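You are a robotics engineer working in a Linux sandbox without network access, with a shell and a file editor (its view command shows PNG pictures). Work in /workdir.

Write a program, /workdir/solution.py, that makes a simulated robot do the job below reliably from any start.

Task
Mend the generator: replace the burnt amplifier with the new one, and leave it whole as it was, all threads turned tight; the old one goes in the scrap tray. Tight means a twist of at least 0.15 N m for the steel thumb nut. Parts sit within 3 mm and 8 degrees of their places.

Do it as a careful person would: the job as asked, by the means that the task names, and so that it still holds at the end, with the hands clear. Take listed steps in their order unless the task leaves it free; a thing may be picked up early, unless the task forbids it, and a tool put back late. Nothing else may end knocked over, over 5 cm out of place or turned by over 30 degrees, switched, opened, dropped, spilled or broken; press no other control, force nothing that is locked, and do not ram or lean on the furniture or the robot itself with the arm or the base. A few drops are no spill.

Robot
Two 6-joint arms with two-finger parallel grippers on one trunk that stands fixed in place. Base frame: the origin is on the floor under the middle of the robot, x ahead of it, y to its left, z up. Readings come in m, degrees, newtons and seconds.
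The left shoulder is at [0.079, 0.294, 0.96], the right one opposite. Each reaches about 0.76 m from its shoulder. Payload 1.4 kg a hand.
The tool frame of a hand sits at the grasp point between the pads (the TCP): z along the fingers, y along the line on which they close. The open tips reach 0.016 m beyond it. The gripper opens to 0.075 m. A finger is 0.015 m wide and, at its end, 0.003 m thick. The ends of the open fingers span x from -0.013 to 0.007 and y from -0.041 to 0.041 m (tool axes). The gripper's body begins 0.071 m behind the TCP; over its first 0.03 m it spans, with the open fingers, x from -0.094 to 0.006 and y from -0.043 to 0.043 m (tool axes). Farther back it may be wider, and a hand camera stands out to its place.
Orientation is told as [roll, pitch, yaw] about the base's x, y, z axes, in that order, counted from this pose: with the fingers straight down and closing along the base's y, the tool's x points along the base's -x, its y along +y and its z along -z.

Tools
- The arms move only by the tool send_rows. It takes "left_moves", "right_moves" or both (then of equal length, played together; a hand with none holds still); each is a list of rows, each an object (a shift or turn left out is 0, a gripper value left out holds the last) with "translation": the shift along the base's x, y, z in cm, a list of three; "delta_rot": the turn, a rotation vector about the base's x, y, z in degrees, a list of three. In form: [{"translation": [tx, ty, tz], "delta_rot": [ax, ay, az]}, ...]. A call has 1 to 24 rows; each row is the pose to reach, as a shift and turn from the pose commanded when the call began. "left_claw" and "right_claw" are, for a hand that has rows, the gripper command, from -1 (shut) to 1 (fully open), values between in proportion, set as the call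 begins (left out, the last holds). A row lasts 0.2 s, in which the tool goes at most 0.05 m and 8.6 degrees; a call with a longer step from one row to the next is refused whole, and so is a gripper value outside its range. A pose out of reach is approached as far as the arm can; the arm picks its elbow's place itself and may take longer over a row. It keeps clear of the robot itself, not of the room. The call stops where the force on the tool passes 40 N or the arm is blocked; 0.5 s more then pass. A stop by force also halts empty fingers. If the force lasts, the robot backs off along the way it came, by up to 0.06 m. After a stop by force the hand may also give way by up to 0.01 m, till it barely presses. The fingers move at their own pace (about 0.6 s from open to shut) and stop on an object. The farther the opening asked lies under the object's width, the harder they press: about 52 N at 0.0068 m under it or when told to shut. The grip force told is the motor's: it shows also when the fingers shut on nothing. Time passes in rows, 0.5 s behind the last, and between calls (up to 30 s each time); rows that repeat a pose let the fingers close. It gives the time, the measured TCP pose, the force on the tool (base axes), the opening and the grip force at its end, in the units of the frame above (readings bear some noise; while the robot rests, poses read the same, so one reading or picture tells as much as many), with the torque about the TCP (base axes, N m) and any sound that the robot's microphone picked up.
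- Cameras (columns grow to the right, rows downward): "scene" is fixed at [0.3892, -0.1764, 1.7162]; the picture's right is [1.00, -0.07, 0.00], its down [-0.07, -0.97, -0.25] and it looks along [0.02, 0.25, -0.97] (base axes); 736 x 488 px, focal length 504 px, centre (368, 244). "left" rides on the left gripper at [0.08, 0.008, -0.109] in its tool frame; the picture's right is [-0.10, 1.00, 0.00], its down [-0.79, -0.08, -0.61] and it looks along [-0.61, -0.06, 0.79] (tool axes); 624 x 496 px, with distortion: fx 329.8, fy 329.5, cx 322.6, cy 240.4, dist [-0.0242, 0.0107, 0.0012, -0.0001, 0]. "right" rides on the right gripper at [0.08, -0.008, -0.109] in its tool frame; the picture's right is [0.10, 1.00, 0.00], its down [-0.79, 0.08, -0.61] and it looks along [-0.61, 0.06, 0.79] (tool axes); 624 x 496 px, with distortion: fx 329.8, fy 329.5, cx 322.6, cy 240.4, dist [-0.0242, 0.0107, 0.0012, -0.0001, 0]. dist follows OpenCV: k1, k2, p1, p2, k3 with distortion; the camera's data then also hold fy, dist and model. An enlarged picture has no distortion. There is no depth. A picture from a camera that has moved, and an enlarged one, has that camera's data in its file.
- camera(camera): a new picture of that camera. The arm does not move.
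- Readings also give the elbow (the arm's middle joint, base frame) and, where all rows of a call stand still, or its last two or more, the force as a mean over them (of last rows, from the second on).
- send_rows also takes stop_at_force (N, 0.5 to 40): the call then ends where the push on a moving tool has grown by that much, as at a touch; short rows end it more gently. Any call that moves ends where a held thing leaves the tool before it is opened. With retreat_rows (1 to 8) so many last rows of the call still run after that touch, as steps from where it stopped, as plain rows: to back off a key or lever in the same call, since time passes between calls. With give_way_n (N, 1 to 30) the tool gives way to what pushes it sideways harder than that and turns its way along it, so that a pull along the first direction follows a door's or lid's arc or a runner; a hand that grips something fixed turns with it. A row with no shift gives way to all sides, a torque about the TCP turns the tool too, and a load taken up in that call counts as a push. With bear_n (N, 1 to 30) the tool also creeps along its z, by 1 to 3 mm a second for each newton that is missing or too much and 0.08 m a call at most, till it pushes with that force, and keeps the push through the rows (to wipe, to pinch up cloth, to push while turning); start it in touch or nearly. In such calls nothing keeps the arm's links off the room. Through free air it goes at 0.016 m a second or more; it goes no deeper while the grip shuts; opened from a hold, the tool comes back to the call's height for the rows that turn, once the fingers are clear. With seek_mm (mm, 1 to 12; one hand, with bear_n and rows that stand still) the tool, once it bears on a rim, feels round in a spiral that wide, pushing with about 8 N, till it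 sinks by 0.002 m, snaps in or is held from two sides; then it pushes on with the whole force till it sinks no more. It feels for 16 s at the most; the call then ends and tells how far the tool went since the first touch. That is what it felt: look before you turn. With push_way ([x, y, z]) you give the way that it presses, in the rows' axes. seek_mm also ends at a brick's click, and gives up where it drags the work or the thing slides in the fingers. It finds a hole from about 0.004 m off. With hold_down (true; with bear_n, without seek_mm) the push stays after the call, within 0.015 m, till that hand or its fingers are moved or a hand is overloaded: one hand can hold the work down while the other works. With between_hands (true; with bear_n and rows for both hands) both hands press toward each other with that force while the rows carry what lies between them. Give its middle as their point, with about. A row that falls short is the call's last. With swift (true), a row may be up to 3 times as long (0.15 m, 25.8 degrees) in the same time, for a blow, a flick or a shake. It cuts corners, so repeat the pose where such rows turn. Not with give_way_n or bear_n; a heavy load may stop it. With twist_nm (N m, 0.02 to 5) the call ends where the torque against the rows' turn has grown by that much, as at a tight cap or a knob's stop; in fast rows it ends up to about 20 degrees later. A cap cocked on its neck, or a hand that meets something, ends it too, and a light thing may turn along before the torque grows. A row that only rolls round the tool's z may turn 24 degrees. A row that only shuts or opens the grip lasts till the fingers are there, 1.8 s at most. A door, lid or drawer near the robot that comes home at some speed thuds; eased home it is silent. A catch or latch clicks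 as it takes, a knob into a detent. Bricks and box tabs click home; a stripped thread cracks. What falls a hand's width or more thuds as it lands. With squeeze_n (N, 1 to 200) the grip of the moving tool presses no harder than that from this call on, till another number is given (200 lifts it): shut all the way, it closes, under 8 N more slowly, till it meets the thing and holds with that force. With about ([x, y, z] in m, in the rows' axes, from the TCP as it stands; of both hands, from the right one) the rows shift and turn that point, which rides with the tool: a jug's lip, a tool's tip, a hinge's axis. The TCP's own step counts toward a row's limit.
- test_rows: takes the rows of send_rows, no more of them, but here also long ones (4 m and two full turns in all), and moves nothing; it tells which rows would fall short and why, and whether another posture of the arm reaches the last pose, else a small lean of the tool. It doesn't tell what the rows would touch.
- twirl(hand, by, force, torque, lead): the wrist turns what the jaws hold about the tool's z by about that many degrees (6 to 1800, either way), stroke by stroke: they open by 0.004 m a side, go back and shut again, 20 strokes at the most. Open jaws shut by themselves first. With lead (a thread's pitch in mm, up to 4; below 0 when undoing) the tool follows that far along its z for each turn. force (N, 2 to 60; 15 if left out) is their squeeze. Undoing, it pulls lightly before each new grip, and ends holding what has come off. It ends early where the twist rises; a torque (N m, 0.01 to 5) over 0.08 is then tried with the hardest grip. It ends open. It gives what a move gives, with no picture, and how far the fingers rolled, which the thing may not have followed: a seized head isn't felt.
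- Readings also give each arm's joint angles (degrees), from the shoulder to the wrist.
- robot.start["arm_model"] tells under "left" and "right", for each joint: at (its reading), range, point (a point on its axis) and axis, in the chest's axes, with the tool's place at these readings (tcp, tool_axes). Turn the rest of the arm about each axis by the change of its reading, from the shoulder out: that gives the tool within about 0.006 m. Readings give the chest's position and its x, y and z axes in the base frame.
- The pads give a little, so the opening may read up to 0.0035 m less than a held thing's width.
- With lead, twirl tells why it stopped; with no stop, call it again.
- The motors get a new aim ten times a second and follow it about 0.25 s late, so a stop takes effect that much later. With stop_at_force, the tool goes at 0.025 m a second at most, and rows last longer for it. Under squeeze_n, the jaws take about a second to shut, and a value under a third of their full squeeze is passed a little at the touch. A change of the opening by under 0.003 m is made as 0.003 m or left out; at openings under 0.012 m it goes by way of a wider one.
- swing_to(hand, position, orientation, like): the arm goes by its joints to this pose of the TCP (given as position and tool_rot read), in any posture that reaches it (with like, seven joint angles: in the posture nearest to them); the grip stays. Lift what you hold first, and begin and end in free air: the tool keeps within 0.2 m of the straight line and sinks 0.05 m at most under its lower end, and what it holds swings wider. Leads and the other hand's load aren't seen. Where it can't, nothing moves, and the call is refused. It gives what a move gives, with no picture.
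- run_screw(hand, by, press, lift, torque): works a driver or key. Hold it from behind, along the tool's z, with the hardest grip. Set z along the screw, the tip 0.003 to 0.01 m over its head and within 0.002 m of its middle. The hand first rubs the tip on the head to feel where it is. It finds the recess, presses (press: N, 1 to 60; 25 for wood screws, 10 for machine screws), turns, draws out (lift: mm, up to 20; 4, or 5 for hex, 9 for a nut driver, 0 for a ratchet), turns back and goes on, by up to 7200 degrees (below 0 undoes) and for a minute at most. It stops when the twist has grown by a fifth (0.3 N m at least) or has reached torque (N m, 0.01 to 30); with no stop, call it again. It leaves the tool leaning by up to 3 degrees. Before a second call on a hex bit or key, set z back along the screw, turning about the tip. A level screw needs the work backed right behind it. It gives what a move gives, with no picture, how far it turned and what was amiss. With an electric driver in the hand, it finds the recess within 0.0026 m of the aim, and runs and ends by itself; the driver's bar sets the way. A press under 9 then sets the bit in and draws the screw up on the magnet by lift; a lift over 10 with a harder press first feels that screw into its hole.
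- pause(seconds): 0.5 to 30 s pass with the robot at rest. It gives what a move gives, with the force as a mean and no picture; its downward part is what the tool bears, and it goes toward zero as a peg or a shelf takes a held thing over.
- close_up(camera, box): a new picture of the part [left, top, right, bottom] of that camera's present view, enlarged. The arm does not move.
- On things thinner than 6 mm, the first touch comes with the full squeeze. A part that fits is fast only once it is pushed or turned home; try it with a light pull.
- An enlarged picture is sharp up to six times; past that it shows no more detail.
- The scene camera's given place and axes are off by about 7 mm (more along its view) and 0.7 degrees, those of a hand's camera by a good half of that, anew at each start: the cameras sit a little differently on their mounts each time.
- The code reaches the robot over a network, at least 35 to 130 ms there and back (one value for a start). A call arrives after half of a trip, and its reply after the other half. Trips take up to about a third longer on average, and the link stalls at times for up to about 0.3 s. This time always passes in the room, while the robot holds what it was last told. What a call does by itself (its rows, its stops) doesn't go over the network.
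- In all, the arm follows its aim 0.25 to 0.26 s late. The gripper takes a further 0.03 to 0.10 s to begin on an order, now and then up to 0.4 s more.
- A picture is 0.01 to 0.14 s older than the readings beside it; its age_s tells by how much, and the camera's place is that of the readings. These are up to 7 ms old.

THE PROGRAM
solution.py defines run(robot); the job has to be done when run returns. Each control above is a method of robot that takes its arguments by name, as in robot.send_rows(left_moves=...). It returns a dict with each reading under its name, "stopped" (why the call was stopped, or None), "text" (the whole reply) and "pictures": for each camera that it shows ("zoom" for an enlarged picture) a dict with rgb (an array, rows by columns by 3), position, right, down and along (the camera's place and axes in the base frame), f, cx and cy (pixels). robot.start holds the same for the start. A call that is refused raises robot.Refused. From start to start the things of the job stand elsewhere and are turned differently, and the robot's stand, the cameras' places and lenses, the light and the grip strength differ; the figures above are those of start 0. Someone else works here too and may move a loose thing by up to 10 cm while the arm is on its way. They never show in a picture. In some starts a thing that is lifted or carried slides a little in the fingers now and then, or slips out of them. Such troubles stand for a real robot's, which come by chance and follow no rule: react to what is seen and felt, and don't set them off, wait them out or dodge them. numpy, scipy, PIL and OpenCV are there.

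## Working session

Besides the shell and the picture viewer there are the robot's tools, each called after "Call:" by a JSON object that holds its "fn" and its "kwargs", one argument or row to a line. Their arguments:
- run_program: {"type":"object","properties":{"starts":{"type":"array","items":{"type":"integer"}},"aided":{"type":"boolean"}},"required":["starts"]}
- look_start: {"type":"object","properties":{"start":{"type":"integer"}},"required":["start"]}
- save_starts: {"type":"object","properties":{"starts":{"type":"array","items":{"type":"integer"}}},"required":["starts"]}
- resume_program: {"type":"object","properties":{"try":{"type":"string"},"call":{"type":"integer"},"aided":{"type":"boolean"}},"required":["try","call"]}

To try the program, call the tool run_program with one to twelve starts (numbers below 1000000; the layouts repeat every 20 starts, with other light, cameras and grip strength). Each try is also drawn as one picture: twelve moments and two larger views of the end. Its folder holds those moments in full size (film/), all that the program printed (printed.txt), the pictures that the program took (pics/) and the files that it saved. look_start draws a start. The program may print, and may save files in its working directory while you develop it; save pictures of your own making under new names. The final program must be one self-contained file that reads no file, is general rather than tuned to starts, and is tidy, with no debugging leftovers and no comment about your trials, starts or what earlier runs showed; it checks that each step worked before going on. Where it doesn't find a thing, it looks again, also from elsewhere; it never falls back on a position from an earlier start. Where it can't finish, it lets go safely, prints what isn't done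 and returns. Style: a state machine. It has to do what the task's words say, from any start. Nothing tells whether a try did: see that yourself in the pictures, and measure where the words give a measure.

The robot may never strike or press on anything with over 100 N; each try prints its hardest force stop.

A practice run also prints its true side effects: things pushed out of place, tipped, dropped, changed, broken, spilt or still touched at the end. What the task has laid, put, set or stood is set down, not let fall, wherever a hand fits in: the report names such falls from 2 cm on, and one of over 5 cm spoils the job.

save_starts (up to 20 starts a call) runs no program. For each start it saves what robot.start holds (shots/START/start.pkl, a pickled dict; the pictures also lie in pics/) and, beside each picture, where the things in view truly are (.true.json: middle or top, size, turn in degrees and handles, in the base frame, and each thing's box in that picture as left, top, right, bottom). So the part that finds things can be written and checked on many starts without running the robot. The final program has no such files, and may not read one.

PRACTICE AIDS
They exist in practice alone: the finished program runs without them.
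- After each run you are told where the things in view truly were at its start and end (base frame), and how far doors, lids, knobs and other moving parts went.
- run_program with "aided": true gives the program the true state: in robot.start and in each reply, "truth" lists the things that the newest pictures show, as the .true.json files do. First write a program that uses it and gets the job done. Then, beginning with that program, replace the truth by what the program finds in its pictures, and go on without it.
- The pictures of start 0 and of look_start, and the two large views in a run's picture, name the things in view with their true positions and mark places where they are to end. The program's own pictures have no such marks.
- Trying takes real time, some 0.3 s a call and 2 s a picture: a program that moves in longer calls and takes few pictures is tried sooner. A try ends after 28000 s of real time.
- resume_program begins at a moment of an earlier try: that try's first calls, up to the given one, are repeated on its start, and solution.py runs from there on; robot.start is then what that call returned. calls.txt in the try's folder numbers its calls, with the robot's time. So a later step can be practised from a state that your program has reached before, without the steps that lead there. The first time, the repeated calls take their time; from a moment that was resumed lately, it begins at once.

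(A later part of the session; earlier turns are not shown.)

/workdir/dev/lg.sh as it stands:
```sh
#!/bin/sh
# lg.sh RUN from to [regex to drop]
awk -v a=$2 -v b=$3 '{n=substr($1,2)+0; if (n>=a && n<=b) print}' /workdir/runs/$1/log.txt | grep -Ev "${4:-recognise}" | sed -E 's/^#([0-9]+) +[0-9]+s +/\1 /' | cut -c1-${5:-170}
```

```bash
cd /workdir && ls runs/038_start92/seen | awk -F_ '$1>130 && $1<165' | tr '\n' ' '; ls runs/038_start92/pics | head -400 | tail -n +1 | awk -F_ '$1>=144 && $1<=156' | tr '\n' ' '; echo; dev/lg.sh 038_start92 100 143 x^ 150; echo; dev/lg.sh 038_start97 45 150 'x^' 150 | head -40; echo; grep -B8 -A3 "does not reach" runs/038_start91/log.txt | sed -E 's/ +/ /g' | cut -c1-250
```

```text
147_left.json 147_left.png 152_left.json 152_left.png 
100 regard: True m=0.87 s=0.76 grip[-0.1 -0.3 19.4] tilt[0.2 0.1] moved[ 0.4 -0.  -0.1  0.  -0.2  0. ]
103 ===== unscrew right nut
103 unscrew right nut
109 shut_on: hand[58.1 27.8 58.3] y-103 l0 F[-1.8  1.4 -0.2] Mz-0.01 op23.6 part[0.1 0.  0.1] tilt[0.1 0.2] y-103.3
143 stroke: 232 False rise4.4 hand[59.3 26.2 63.2] y128 l1 F[ 6.3 -3.3 -2.5] Mz-0.04 op23.6

46 shut_on: hand[ 30.3 -28.4  59.7] y-15 l0 F[-0.5  0.   0. ] Mz0.02 op20.4 part[ 0.  -0.3 -0. ] tilt[-0.1 -0. ] y-0.3
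46 pull_out L
47 !! heard: pop
47 lay L G[117  63   0]y30l0
49 regard: True m=1.00 s=1.00 grip[-0.2 -0.1 20.6] tilt[0.1 0.1] moved[ 0.5 -0.4 -0.8 -0.1 -0.1 -0. ]
52 ===== UNDO_NUTS
52 unscrew left nut
58 shut_on: hand[-58.3  28.7  58.9] y-78 l0 F[-0.3 -0.4  1.8] Mz0.02 op23.8 part[-0.2  0.6  0.1] tilt[0. 0.] y-78.0
91 stroke: 218 False rise4.0 hand[-57.7  27.6  63.5] y139 l1 F[ 1.4  0.3 -1.5] Mz-0.03 op23.8
95 stroke: 218 False rise4.4 hand[-57.8  28.3  65.9] y139 l0 F[ 2.4 -0.5 -0.3] Mz-0.05 op23.8
99 stroke: 218 False rise4.8 hand[-58.   28.2  66.3] y139 l1 F[ 1.3  0.8 -0.2] Mz-0.04 op24.1
103 !! stopped in row 3 (left hand): the torque grew by the amount asked; the commanded pose is now the measured one
103 stroke: 218 True rise4.9 hand[-56.5  26.1  64.5] y-66 l0 F[-0.4 -1.9  1.7] Mz0.00 op23.8
108 !! stopped in row 3 (left hand): the torque grew by the amount asked; the commanded pose is now the measured one
108 stroke: 218 True rise4.9 hand[-57.1  26.2  63.8] y-71 l0 F[ 0.  -1.6  0.5] Mz0.01 op23.8
116 !! stopped in row 2 (left hand): the torque grew by the amount asked; the commanded pose is now the measured one
116 stroke: 218 True rise4.9 hand[-57.3  27.1  64.3] y-75 l0 F[ 0.5 -1.5  1.6] Mz0.07 op23.8
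121 !! stopped in row 3 (left hand): the torque grew by the amount asked; the commanded pose is now the measured one
121 stroke: 218 True rise4.9 hand[-57.6  27.   65. ] y-61 l0 F[ 1.4 -2.3  0.9] Mz0.02 op23.8
126 stroke: 218 False rise5.0 hand[-57.4  27.8  66.6] y140 l1 F[ 1.3 -0.3 -1.7] Mz-0.02 op23.8
131 !! stopped in row 2 (left hand): the torque grew by the amount asked; the commanded pose is now the measured one
131 stroke: 218 True rise5.0 hand[-57.7  27.6  64.2] y-74 l0 F[ 1.  -1.7  1.3] Mz0.04 op23.8
136 stroke: 218 False rise5.0 hand[-57.8  27.7  66.2] y138 l1 F[ 1.8  0.9 -1. ] Mz-0.04 op23.8
141 !! stopped in row 2 (left hand): the torque grew by the amount asked; the commanded pose is now the measured one
141 stroke: 218 True rise5.0 hand[-56.8  24.8  64.2] y-73 l1 F[ 0.5 -3.2  1.8] Mz0.09 op23.8
146 stroke: 218 False rise5.0 hand[-57.1  27.4  67.3] y138 l2 F[ 1.1  0.5 -1.2] Mz-0.04 op23.8

#106 239s pull_out L
#108 244s lay L G[ 61 102 0]y90l0
#110 248s regard: True m=0.76 s=0.74 grip[ 0.6 -0.1 19.9] tilt[ 0.3 -0.2] moved[ 0. -0.1 0. 0.4 -0.1 0. ]
#113 254s ===== unscrew right nut
#113 254s unscrew right nut
#119 270s shut_on: hand[57.8 27.4 60. ] y-91 l0 F[-4.5 2.2 -0.1] Mz0.04 op24.1 part[-0.2 0.1 -0.1] tilt[0.1 0.1] y-90.7
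#154 361s stroke: 232 False rise4.4 hand[59.2 27.5 63.4] y141 l1 F[ 5.3 -1.9 -3.3] Mz-0.08 op24.1
#155 363s !! left hand out of reach, approached as far as the arm can: row 1 (row 1: the arm can't take that pose from this posture; short by 0.0 m and 3.0 degrees)
#155 363s PRINT Trouble in 'undo the nuts': the left arm does not reach that far.
#155 363s ===== UNDO_NUTS
#155 363s unscrew right nut
#162 381s shut_on: hand[58.4 27.5 64. ] y-69 l2 F[-3. 1.6 -0.3] Mz-0.01 op23.8 part[ 0.9 -0.6 4.5] tilt[-1.6 0.4] y-69.1
```

```bash
cd /workdir && ls runs/038_start92/pics | grep png | awk -F_ '$1>=130 && $1<=165' | tr '\n' ' '; sed -n 140,156p runs/038_start92/calls.txt | tr '\n' ';'; python3 - <<'E'
import cv2,glob,numpy as np
fs=[f for f in sorted(glob.glob('/workdir/runs/038_start92/pics/*_left.png')) if 136<=int(f.split('/')[-1][:3])<=160][:6]
ims=[cv2.putText(cv2.imread(f),f.split('/')[-1],(5,20),0,.7,(0,255,255),2) for f in fs]; ims+=[ims[0]*0]*(6-len(ims))
cv2.imwrite('/workdir/view/m.png',cv2.resize(np.vstack([np.hstack(ims[:3]),np.hstack(ims[3:])]),None,fx=.8,fy=.8))
E
```

```text
135_left.png 137_left.png 142_left.png 147_left.png 152_left.png 157_left.png 161_left.png 140 338.0 s send_rows;141 338.1 s camera;142 339.8 s send_rows;143 343.6 s send_rows;144 349.2 s send_rows;145 349.4 s camera;146 353.2 s send_rows;147 356.1 s send_rows;148 359.0 s send_rows;149 360.8 s send_rows;150 364.3 s send_rows;151 369.9 s send_rows;152 370.1 s camera;153 372.9 s send_rows;154 375.4 s send_rows;155 376.4 s send_rows;156 379.9 s send_rows;
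```

View /workdir/view/m.png

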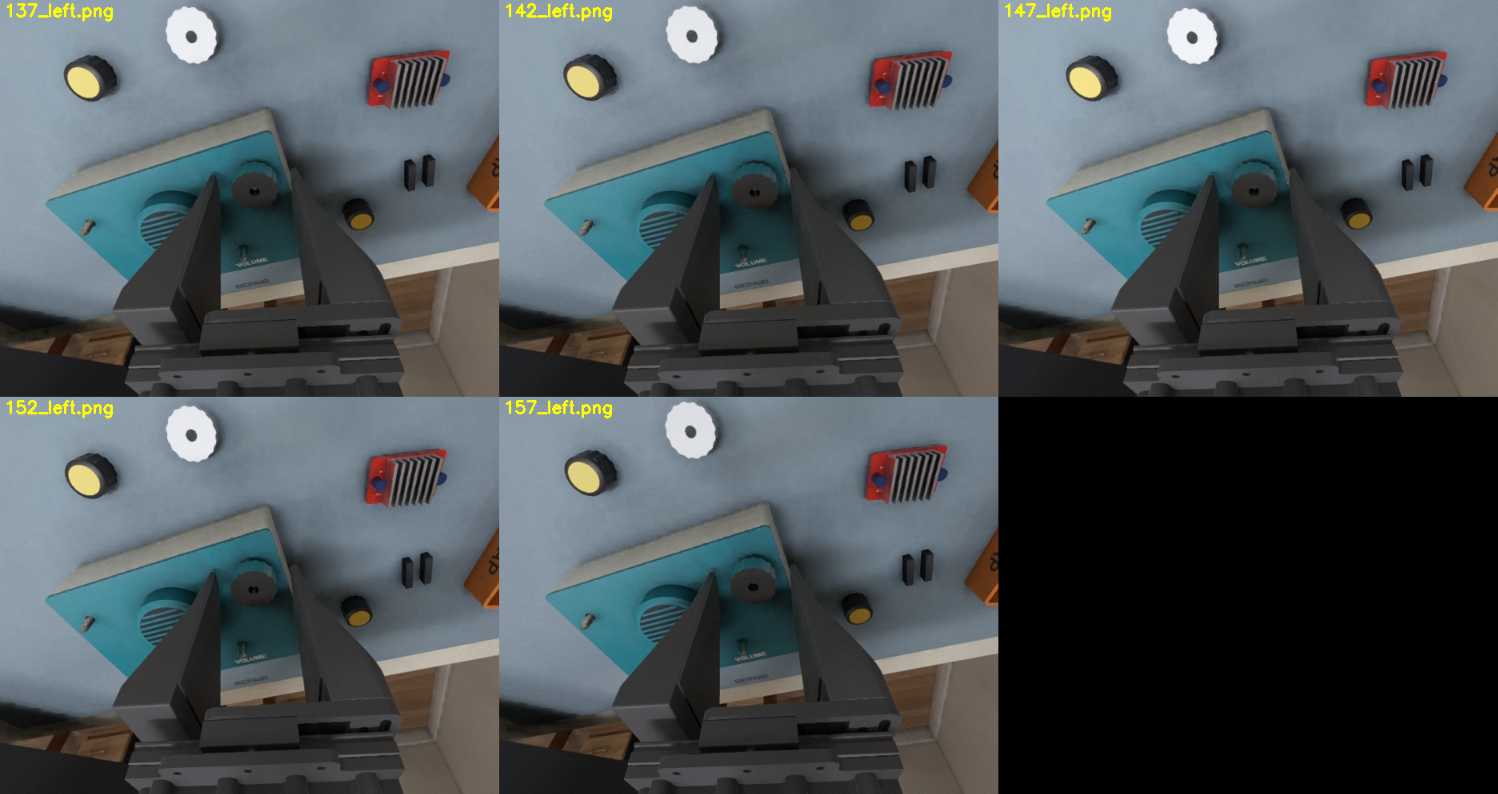

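```bash
cd /workdir && wc -l src/*.py && cat src/a_geometry.py src/b_shapes.py
```

```text
  127 src/a_geometry.py
  310 src/b_shapes.py
  185 src/c_vision.py
  262 src/d_arm.py
  389 src/e_bench.py
  180 src/f_plan.py
  348 src/g_hands.py
  155 src/h_job.py
 1956 total
"""Mends the tone generator: opens it, swaps the burnt amplifier for the new one and closes it.

Lengths are in mm, angles in degrees, poses are 4 x 4 matrices. The world frame has the axes of
the robot's base and z = 0 on the work mat. The origin of a thing is the middle of its underside.
"""
import re
from collections import Counter
from contextlib import suppress
from copy import copy
from dataclasses import dataclass, replace
from enum import Enum
from functools import partial
from heapq import merge
from itertools import chain, combinations, islice, product, zip_longest
from typing import Callable

import cv2
import numpy as np
from scipy.spatial.transform import Rotation

MAT_LEVEL = 746.0           # nominal height of the bench; the hand cameras measure the true one
TRAVEL_HEIGHT = 105.0       # of the grasp point: hand and load pass over everything on the mat
TIP = 16.0                  # the fingertips reach this far beyond the grasp point
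UP = np.array([0.0, 0.0, 1.0])
FINGERS_DOWN = np.diag([-1.0, 1.0, -1.0])


class Trouble(Exception):
    """A step did not work out and may be tried again."""


# ---------------------------------------------------------------------------------- geometry

def turn(vector):
    """Rotation matrices of rotation vectors."""
    vector = np.asarray(vector, float)
    axes = Rotation.from_rotvec(vector.reshape(-1, 3), degrees=True).as_matrix()
    return axes.reshape(vector.shape[:-1] + (3, 3))


def turn_of(axes):
    """Rotation vectors of rotation matrices."""
    vector = Rotation.from_matrix(axes.reshape(-1, 3, 3)).as_rotvec(degrees=True)
    return vector.reshape(axes.shape[:-1])


def frame(place=(0, 0, 0), axes=np.eye(3)):
    place, axes = np.asarray(place, float), np.asarray(axes, float)
    pose = np.zeros(np.broadcast_shapes(place.shape[:-1], axes.shape[:-2]) + (4, 4))
    pose[..., :3, :3], pose[..., :3, 3], pose[..., 3, 3] = axes, place, 1
    return pose


def square_axes(columns):
    u, _, v = np.linalg.svd(np.column_stack(columns))
    return u @ v


def level(place, yaw=0.0):
    return frame(place, turn(np.multiply.outer(yaw, UP)))


def hand_down(place, yaw=0.0):
    return level(place, yaw) @ frame(axes=FINGERS_DOWN)


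def raised(pose, by):
    return frame(np.multiply.outer(by, UP)) @ pose


def aloft(pose):
    return raised(pose, np.maximum(TRAVEL_HEIGHT - pose[..., 2, 3], 0))


def yaw_of(pose):
    """Turn about the vertical, for a level thing as for a hand that points down."""
    return np.degrees(np.arctan2(-pose[..., 0, 1], pose[..., 1, 1]))


def lean_of(pose):
    """How far the z axis is from the vertical."""
    return np.degrees(np.arccos(np.clip(abs(pose[..., 2, 2]), 0, 1)))


def on_mat(pose):
    return level(pose[:3, 3] * (1, 1, 0), yaw_of(pose))


def close_to(pose, others):
    """How many of the others lie at about the same place on the bench."""
    return sum(length((other - pose)[:2, 3]) < 12 for other in others)


def nudge(change):
    """The pose made of three shifts and a rotation vector."""
    return frame(change[..., :3], turn(change[..., 3:]))


def gap(to, start):
    """Shift and rotation vector, in world axes, from one pose to another."""
    axes = to[..., :3, :3] @ np.swapaxes(start[..., :3, :3], -1, -2)
    return np.concatenate([to[..., :3, 3] - start[..., :3, 3], turn_of(axes)], -1)


def moved(pose, change):
    return frame(pose[..., :3, 3] + change[..., :3], turn(change[..., 3:]) @ pose[..., :3, :3])


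def carry(pose, points):
    """Points given in the frame of a pose, in the frame that the pose is given in."""
    return np.asarray(points, float) @ np.swapaxes(pose[..., :3, :3], -1, -2) + pose[..., None, :3, 3]


def box_corners(size):
    return np.array([[x / 2, y / 2, z] for z in (0, 1)
                     for x, y in ((-1, -1), (1, -1), (1, 1), (-1, 1))]) * size


def resting(pose, size):
    """The pose, raised or lowered till a box of that size just touches the floor."""
    return raised(pose, -carry(pose, box_corners(size))[..., 2].min(-1))


invert = np.linalg.inv
length = np.linalg.norm


# ------------------------------------------------------------------------------------ shapes
# An edge is a row of point, outward normal, tangent and the mix of red, green and blue that
# falls when the edge is crossed outwards (zeros: any change of colour).

TEAL, YELLOW, RED, ORANGE, BROWN = (-1, .6, .4), (.5, .5, -1), (1, -1, 0), (1, 0, -1), (.3, -1, 0)
LIGHT, DARK, ANY = (1 / 3,) * 3, (-1 / 3,) * 3, (0, 0, 0)

KNOB_SEATS = [(-30, -28, 40), (30, -28, 40)]
NUT_SEATS = [(-58, 28, 39), (58, 28, 39)]
COVER_SEAT = (0, 0, 36)
AMPLIFIER_SEAT = (0, 16, 12.8)
BOSS = (0, 13)              # the speaker on the cover, by which the cover is held
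THREAD_PITCH, THREAD_LENGTH = 0.8, 5.0
TRAY_FLOOR, CASE_FLOOR, COVER_TOP, BOSS_TOP = 4.0, 10.0, 39.0, 53.0
AMPLIFIER_BOXES = np.array([[(-20, -13, 7.5), (20, 13, 9)], [(-12, -12, 9), (12, 12, 21)],     # board, heat sink
                            [(-15, -9, .7), (-13, 9, 7.5)], [(13, -9, .7), (15, 9, 7.5)],       # blades
                            [(-19, -3, 9), (19, 3, 17)]])                                       # capacitors


def edge_rows(points, normals, tangents, colour):
    return np.hstack(np.broadcast_arrays(points, normals, tangents, np.array(colour, float)))


def line(start, end, normal, colour, count):
    run = np.subtract(end, start, dtype=float)
    points = start + np.outer((np.arange(count) + .5) / count, run)
    return edge_rows(points, np.array(normal, float), run / length(run), colour)


def ring(centre, radius, colour, count):
    angle = np.arange(count) * 2 * np.pi / count
    normals = np.column_stack([np.cos(angle), np.sin(angle), 0 * angle])
    return edge_rows(centre + radius * normals, normals, np.cross(UP, normals), colour)


def rectangle(sides, top, colour, spacing, corner=0.0, eye=None, foot=None):
    """Four edges. With an eye, the outline of a box: the walls that face it end at the foot."""
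    rows = []
    for normal in np.array([[1, 0, 0], [0, 1, 0], [-1, 0, 0], [0, -1, 0]]):
        out = abs(normal[:2]) @ sides / 2
        half = sum(sides) / 2 - out - corner
        middle = normal * out + UP * (foot if eye is not None and eye @ normal > out else top)
        along = np.cross(UP, normal) * half
        rows.append(line(middle - along, middle + along, normal, colour, int(2 * half / spacing) + 1))
    return np.vstack(rows)


def cylinder(radius, low, high, colour, eye, face=False):
    """The outline of a cylinder as seen from the eye; with face, also all round the end that shows."""
    facing, aside = np.arctan2(eye[1], eye[0]), np.arccos(radius / max(length(eye[:2]), radius))
    count = round((high - low) / 1.6 * length(eye[:2]) / length(eye))
    rows = [line(radius * normal + low * UP, radius * normal + high * UP, normal, colour, count)
            for normal in turn(np.outer(np.degrees([facing - aside, facing + aside]), UP))[..., 0]]
    for height, way in ((low, -1), (high, 1)):
        rim = ring((0, 0, height), radius, colour, round(3.6 * radius))
        flank_shows, end_shows = rim[:, 3:6] @ eye > radius, way * (eye[2] - height) > 0
        rim[:, 5] = way
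        rows.append(rim[(flank_shows != end_shows) | (face and end_shows)])
    return np.vstack(rows)


def block(corners, colour, eye):
    """The outline of a box, given by its lowest and highest corner, as seen from the eye."""
    shows, rows = np.array([eye < corners[0], eye > corners[1]]), []
    for axes, sides in product(([1, 2], [2, 0], [0, 1]), product((0, 1), repeat=2)):
        if shows[sides, axes].sum() == 1:
            ends, normal = corners.copy(), np.zeros(3)
            ends[:, axes], normal[axes] = corners[sides, axes], np.subtract(sides, .5) * 2 ** .5
            in_sight = length(np.cross(ends[1] - ends[0], eye)) / length(eye)
            rows.append(line(*ends, normal, colour, round(in_sight / 1.7)))
    return np.vstack(rows)


def clear_of(boxes, rows, eye):
    """The edges beside which the eye looks past all the boxes."""
    spans = np.sort((boxes[:, :, None] - eye) / (rows[:, :3] + 0.5 * rows[:, 3:6] - eye + 1e-9), axis=1)
    return rows[(spans[:, 0].max(-1) > spans[:, 1].min(-1)).all(0)]


def posed(rows, pose):
    axes = pose[:3, :3].T
    return np.hstack([carry(pose, rows[:, :3]), rows[:, 3:6] @ axes, rows[:, 6:9] @ axes, rows[:, 9:]])


def outline_at(pose, outline, eye):
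    return posed(outline(carry(invert(pose), [eye])[0]), pose)


def knob_outline(eye):
    return ring((0, 0, 16.3), 8.1, YELLOW, 24)


def nut_outline(eye):
    return np.vstack([ring((0, 0, 14), 12.25, ANY, 50), ring((0, 0, 14), 2.8, DARK, 12)])


def whole_knob_outline(eye):
    rows, slope = [cylinder(10.75, 0, 15, ANY, eye)], (eye[2] - 8) / length(eye)
    if slope > 0.1:
        rows.append(ring((0, 0, 16.3), 8.1, YELLOW, round(20 + 50 * slope)))
    if slope < -0.3:
        rows.append(ring((0, 0, 0), 3.05, DARK, 20))
    return np.vstack(rows)


def whole_nut_outline(eye):
    rows, slope = [cylinder(12.25, 4, 14, ANY, eye, face=True)], (eye[2] - 7) / length(eye)
    if abs(slope) > 0.3:
        rows.append(ring((0, 0, 14 * (slope > 0)), 2.8, DARK, 24))
    if -0.7 < slope < 0.3:
        hub = ring((0, 0, 0), 6.9, ANY, 30)
        rows.append(hub[hub[:, 3:6] @ eye > 0])
    return np.vstack(rows)


def cover_outline(eye):
    return rectangle((150, 104), 3, TEAL, 4, corner=4, eye=eye, foot=1.2)


def whole_cover_outline(eye):
    holes = [ring((x, y, 3), radius, ANY, 8) for seats, radius in ((KNOB_SEATS, 3.5), (NUT_SEATS, 3))
             for x, y, _ in seats]
    return np.vstack([cover_outline(eye), *holes])


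def case_outline(eye):
    return np.vstack([rectangle((150, 104), 36, LIGHT, 5, corner=6),
                      rectangle((144, 98), 36, DARK, 5, corner=3)])


def fin_edges(start, end, count):
    """Both edges of each of the seven fins of the heat sink, between two points in y and z."""
    return np.vstack([line((x + .76 * s, *start), (x + .76 * s, *end), (s, 0, 0), LIGHT, count)
                      for x in np.linspace(-11.23, 11.23, 7) for s in (-1, 1)])


FIN_TOPS, FIN_ENDS = fin_edges((-11, 21), (11, 21), 4), [fin_edges((y, 13), (y, 21), 2) for y in (-11.75, 11.75)]


def amplifier_outline(eye, board=RED):
    low = np.vstack([rectangle((40, 26), 9.2, board, 2, corner=2)]
                    + [ring((x, 0, 17.2), 3.18, ANY, 16) for x in (-16, 16)])
    sight = (eye - low[:, :3]) / (eye[2] - low[:, 2:3])
    behind_sink = [abs(low[:, :2] + sight[:, :2] * share * (21 - low[:, 2:3])).max(1) < 12.5
                   for share in (.3, .6, 1)]
    return np.vstack([FIN_TOPS, low[~np.any(behind_sink, 0)]])


def whole_amplifier_outline(eye):
    sight = eye / length(eye)
    body = np.vstack([block(box, BROWN, eye) for box in AMPLIFIER_BOXES[:2]])
    blades = np.vstack([block(box, YELLOW, eye) for box in AMPLIFIER_BOXES[2:4]])
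    rows = [clear_of(AMPLIFIER_BOXES, body, eye), blades if sight[2] < 0 else clear_of(AMPLIFIER_BOXES, blades, eye)]
    if sight[2] > 0.3:
        rows.append(FIN_TOPS)
    if abs(sight[1]) > max(0.5, -sight[2]):
        rows.append(FIN_ENDS[int(sight[1] > 0)])
    return np.vstack(rows)


def tray_outline(eye):
    return rectangle((96, 86), 24, ORANGE, 4, corner=8, eye=eye, foot=0)


def finger_outline(opening):
    rows = []
    for s in (-1, 1):
        tip, heel, blade, outer_tip, knuckle, root = np.array([
            [5.57, 0, 16], [-5.45, 0, 16], [-24.38, 0, -7.4], [6.23, 2.54, 16], [7.2, 6.86, -12.5],
            [7.2, 24.04, -53.4]]) * (1, s, 1) + (0, s * opening / 2, 0)
        for a, b, normal, count, margin in (
                (tip, heel, (0, -s, 0), 10, .1), (heel, blade, (0, -s, 0), 16, .06),
                (outer_tip, knuckle, (0, s, 0), 20, .08), (knuckle, root, (0, s, 0), 16, .13),
                (tip, outer_tip, UP, 4, .25)):
            rows.append(line(a + margin * (b - a), b - margin * (b - a), normal, DARK, count))
    return np.vstack(rows)


def hand_solids(opening):
    """Corners of convex pieces that hold the two fingers and the gripper's body (tool frame)."""
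    blade = np.array([[6, 0, 16], [6, 3, 16], [-6, 0, 16], [-6, 3, 16], [7, 7, -12], [7, 0, -12],
                      [-25, 0, -7], [-25, 6, -7]])
    root = np.array([[7, 7, -12], [7, 0, -12], [-25, 0, -7], [-25, 6, -7], [7, 25, -53], [7, 0, -70],
                     [7, 25, -70], [-50, 0, -43], [-50, 20, -43]])
    body = np.array([[x, y, z] for x in (-94, 8) for y in (-58, 58) for z in (-60, -95)])
    return [(piece + (0, opening / 2, 0)) * (1, s, 1) for piece in (blade, root) for s in (-1, 1)] + [body]


def hand_points(opening):
    """Points all over the fingers, the gripper's body and the camera (tool frame)."""
    camera = box_corners((44, 60, 44)) + (80, 0, -131)
    return np.array([a + share * (b - a) for solid in (*hand_solids(opening), camera)
                     for a, b in combinations(solid, 2) for share in (0, 1 / 3, 2 / 3, 1)])


def post(place, width, height):
    return (*place[:2], 0), (width, width, height), width / 2


def walls(x, y, height):
    return [piece for s in (-1, 1) for piece in (((s * (x / 2 - 2), 0, 0), (4, y, height), 0),
                                                 ((0, s * (y / 2 - 2), 0), (x, 4, height), 0))]


@dataclass
class Kind:
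    """How one kind of thing looks, is held and goes into its seat."""
    size: tuple
    period: float           # the turn after which it looks the same; 0 if it is round
    outline: Callable       # eye -> edges, for the exact pose
    patches: np.ndarray     # edges whose two sides are compared in the coarse search
    span: float             # the distance of these two sides from the edge
    solids: list            # place, size and corner radius of the pieces that a hand keeps clear of
    reach: float = 3.0      # how far from a guess its edges are looked for
    rough: float = 0.25     # how far its true edges may lie from the outline
    aliases: tuple = ((0, 0, 0),)   # shifts and turns by which a coarse search may be misled
    likeness: float = 0.55      # the share of its edges that must match when it is searched for
    hold: tuple = (0, 0, 0)     # where the grasp point goes
    yaws: tuple = tuple(range(0, 360, 15))      # from which the fingers can shut on it
    width: float = 0.0          # between the fingers
    slack: float = 3.0          # by how much it may be narrower
    entry: float = 0.0          # the height over its seat at which it meets its studs or sockets
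    play: float = 1.0           # how far aside it may be there and still slide in
    lead: float = 3.0           # how much deeper than that a light push takes it if it has found them
    rest: float = 0.0           # the height over its seat down to which it can be pushed
    push: float = 0.0           # N that take it there
    snaps: bool = False         # whether it is a push fit
    attitudes: tuple = ()       # the ways in which it may lie after a fall, each a kind of its own
    tilt: float = 0.0           # of such a kind: how far it has toppled about its y axis
    slants: tuple = ()          # by how much it may lean on something besides
    crosswise: object = None    # the same again, but taken by its other two sides

    @property
    def opening(self):
        return self.width + 18

    def fills(self, opening):
        return -self.slack < opening - self.width < 3

    def postures(self):
        """The poses in which it may rest on a floor at the origin."""
        slants = [0 * UP] + [slant * turn(way * UP)[0] for slant, way in product(self.slants, range(0, 360, 45))]
        poses = frame(axes=turn(slants))[:, None] @ level((0, 0, 0), np.arange(0, self.period or 1, 12))
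        return resting(poses.reshape(-1, 4, 4), self.size)

    def sketch(self, eye):
        """Edges that tell roughly how it lies, and the distance at which their two sides are compared."""
        return (self.patches, self.span) if self.size[0] > 50 else (self.outline(eye), 0.65 * self.reach)


def toppled(kind, place, tilt, spin=0, **changes):
    """A kind that has been spun about its z axis, tilted about y, and has its old origin at that place."""
    pose = frame(place, turn((0, tilt, 0)) @ turn(spin * UP))
    return replace(kind, tilt=tilt, outline=partial(outline_at, pose, kind.outline), **changes)


def round_attitudes(kind, outline, body, colour, underside):
    """A round part upright, on its side and upside down; body: the two ends of its widest piece."""
    kind = replace(kind, outline=outline, reach=2, rough=0.5, slants=(20, 40, 60))
    radius, height, waist = kind.width / 2, kind.size[2], np.mean(body)
    side = toppled(kind, (-waist, 0, radius), 90, period=360, size=(2 * waist, *kind.size[:2]), slants=(),
                   yaws=(0, 90, 180, 270), slack=kind.width - np.ptp(body) + 3, span=3,
                   patches=rectangle((np.ptp(body) + 2, kind.width), radius, colour, 4))
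    return kind, side, toppled(kind, (0, 0, height), 180, patches=underside)


def amplifier_attitudes(kind):
    """An amplifier upright, on its long side and upside down. It is set up by the ends of its board."""
    kind = replace(kind, outline=whole_amplifier_outline, reach=3, rough=0.5, aliases=((0, 0, 0),), likeness=0.42,
                   slants=(25, 50), patches=rectangle((36, 24), 12, BROWN, 6), span=7)
    by_ends = replace(kind, width=40, slack=14, hold=(0, 0, 23))
    side = toppled(by_ends, (-8.3, 0, 13), 90, 90, period=360, size=(21, 40, 26),
                   patches=rectangle((16, 34), 13, BROWN, 6))
    inverted = toppled(by_ends, (0, 0, 21), 180, yaws=(90, 270))
    return (replace(kind, crosswise=replace(by_ends, yaws=(90, 270), hold=(0, 0, 20))), side,
            replace(inverted, crosswise=replace(inverted, yaws=(0, 180), width=26, slack=5, tilt=0)))


AMPLIFIER_ENDS = np.vstack(
    [line((20 * s, -10, 9), (20 * s, 10, 9), (s, 0, 0), RED, 4) for s in (-1, 1)]
    + [line((14 * s, 13 * t, 9), (19 * s, 13 * t, 9), (0, t, 0), RED, 2) for s in (-1, 1) for t in (-1, 1)]
    + [line((12.5 * s, 6 * t, 9), (12.5 * s, 12 * t, 9), (-s, 0, 0), RED, 1) for s in (-1, 1) for t in (-1, 1)])
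COVER_PATCHES = np.vstack([rectangle((150, 104), 3, TEAL, 14, corner=8), ring((*BOSS, 17), 21, np.negative(TEAL), 16)])
NUT_PATCHES = np.vstack([ring((0, 0, 14), 12.3, ANY, 16), ring((0, 0, 14), 2.8, DARK, 6)])
NUT_UNDERSIDE = np.vstack([ring((0, 0, 7), 13, ANY, 14), ring((0, 0, 14), 2.8, DARK, 8)])
CASE_PATCHES = np.vstack([rectangle(sides, 36, DARK, 12) for sides in ((144, 98), (139, 93))])
CASE_SOLIDS = [*walls(150, 104, 36), *(post(seat, 8, 53) for seat in KNOB_SEATS + NUT_SEATS),
               *(post(seat, 16, 22) for seat in KNOB_SEATS), *(((x, 16, 0), (6, 22, 17), 0) for x in (-13, 13))]

KNOB = Kind((22, 22, 16.3), 0, knob_outline, ring((0, 0, 16.3), 8.1, YELLOW, 12), 3, [post((0, 0), 22, 16.3)],
            hold=(0, 0, 19), width=20.5, entry=11, push=16, snaps=True)
NUT = Kind((25, 25, 14), 0, nut_outline, NUT_PATCHES, 2, [post((0, 0), 25, 14)], rough=0.5,
           hold=(0, 0, 19), width=23.8, entry=12, rest=THREAD_LENGTH, push=3)
COVER = Kind((150, 104, 17), 360, cover_outline, COVER_PATCHES, 7, [post(BOSS, 48, 14)], reach=6,
             hold=(*BOSS, 22), width=46.8, entry=15, play=1.5, push=3)
NEW_AMPLIFIER = Kind((40, 26, 21), 180, amplifier_outline, AMPLIFIER_ENDS, 3, [((0, 0, 0), (40, 26, 21), 0)],
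                     reach=1.5, aliases=tuple((x, 0, 0) for x in (0, -2, 2, -4, 4)),
                     hold=(0, 0, 26.5), yaws=(0, 180), width=23.5,
                     entry=6.4, play=0.8, lead=0.6, push=17, snaps=True)
BURNT_AMPLIFIER = replace(NEW_AMPLIFIER, outline=partial(amplifier_outline, board=DARK),
                          patches=rectangle((42, 28), 10, DARK, 6), span=5)
OPEN_CASE = Kind((150, 104, 57), 180, case_outline, CASE_PATCHES, 4, CASE_SOLIDS, reach=8,
                 hold=(*BOSS, 58), width=46.8)
TRAY = Kind((96, 86, 24), 180, tray_outline, rectangle((96, 86), 12, ORANGE, 12, corner=8), 10, walls(96, 86, 24),
            reach=8, rough=1, aliases=tuple(product((0, -9, 9), (0, -9, 9), (0, 90))), likeness=0.8)
KNOB.attitudes = round_attitudes(KNOB, whole_knob_outline, (0, 15), DARK, ring((0, 0, 9), 11.25, DARK, 16))
NUT.attitudes = round_attitudes(NUT, whole_nut_outline, (4, 14), ANY, NUT_UNDERSIDE)
COVER.attitudes = (replace(COVER, outline=whole_cover_outline, slants=(12, 24, 36)),)
NEW_AMPLIFIER.attitudes = BURNT_AMPLIFIER.attitudes = amplifier_attitudes(NEW_AMPLIFIER)
```

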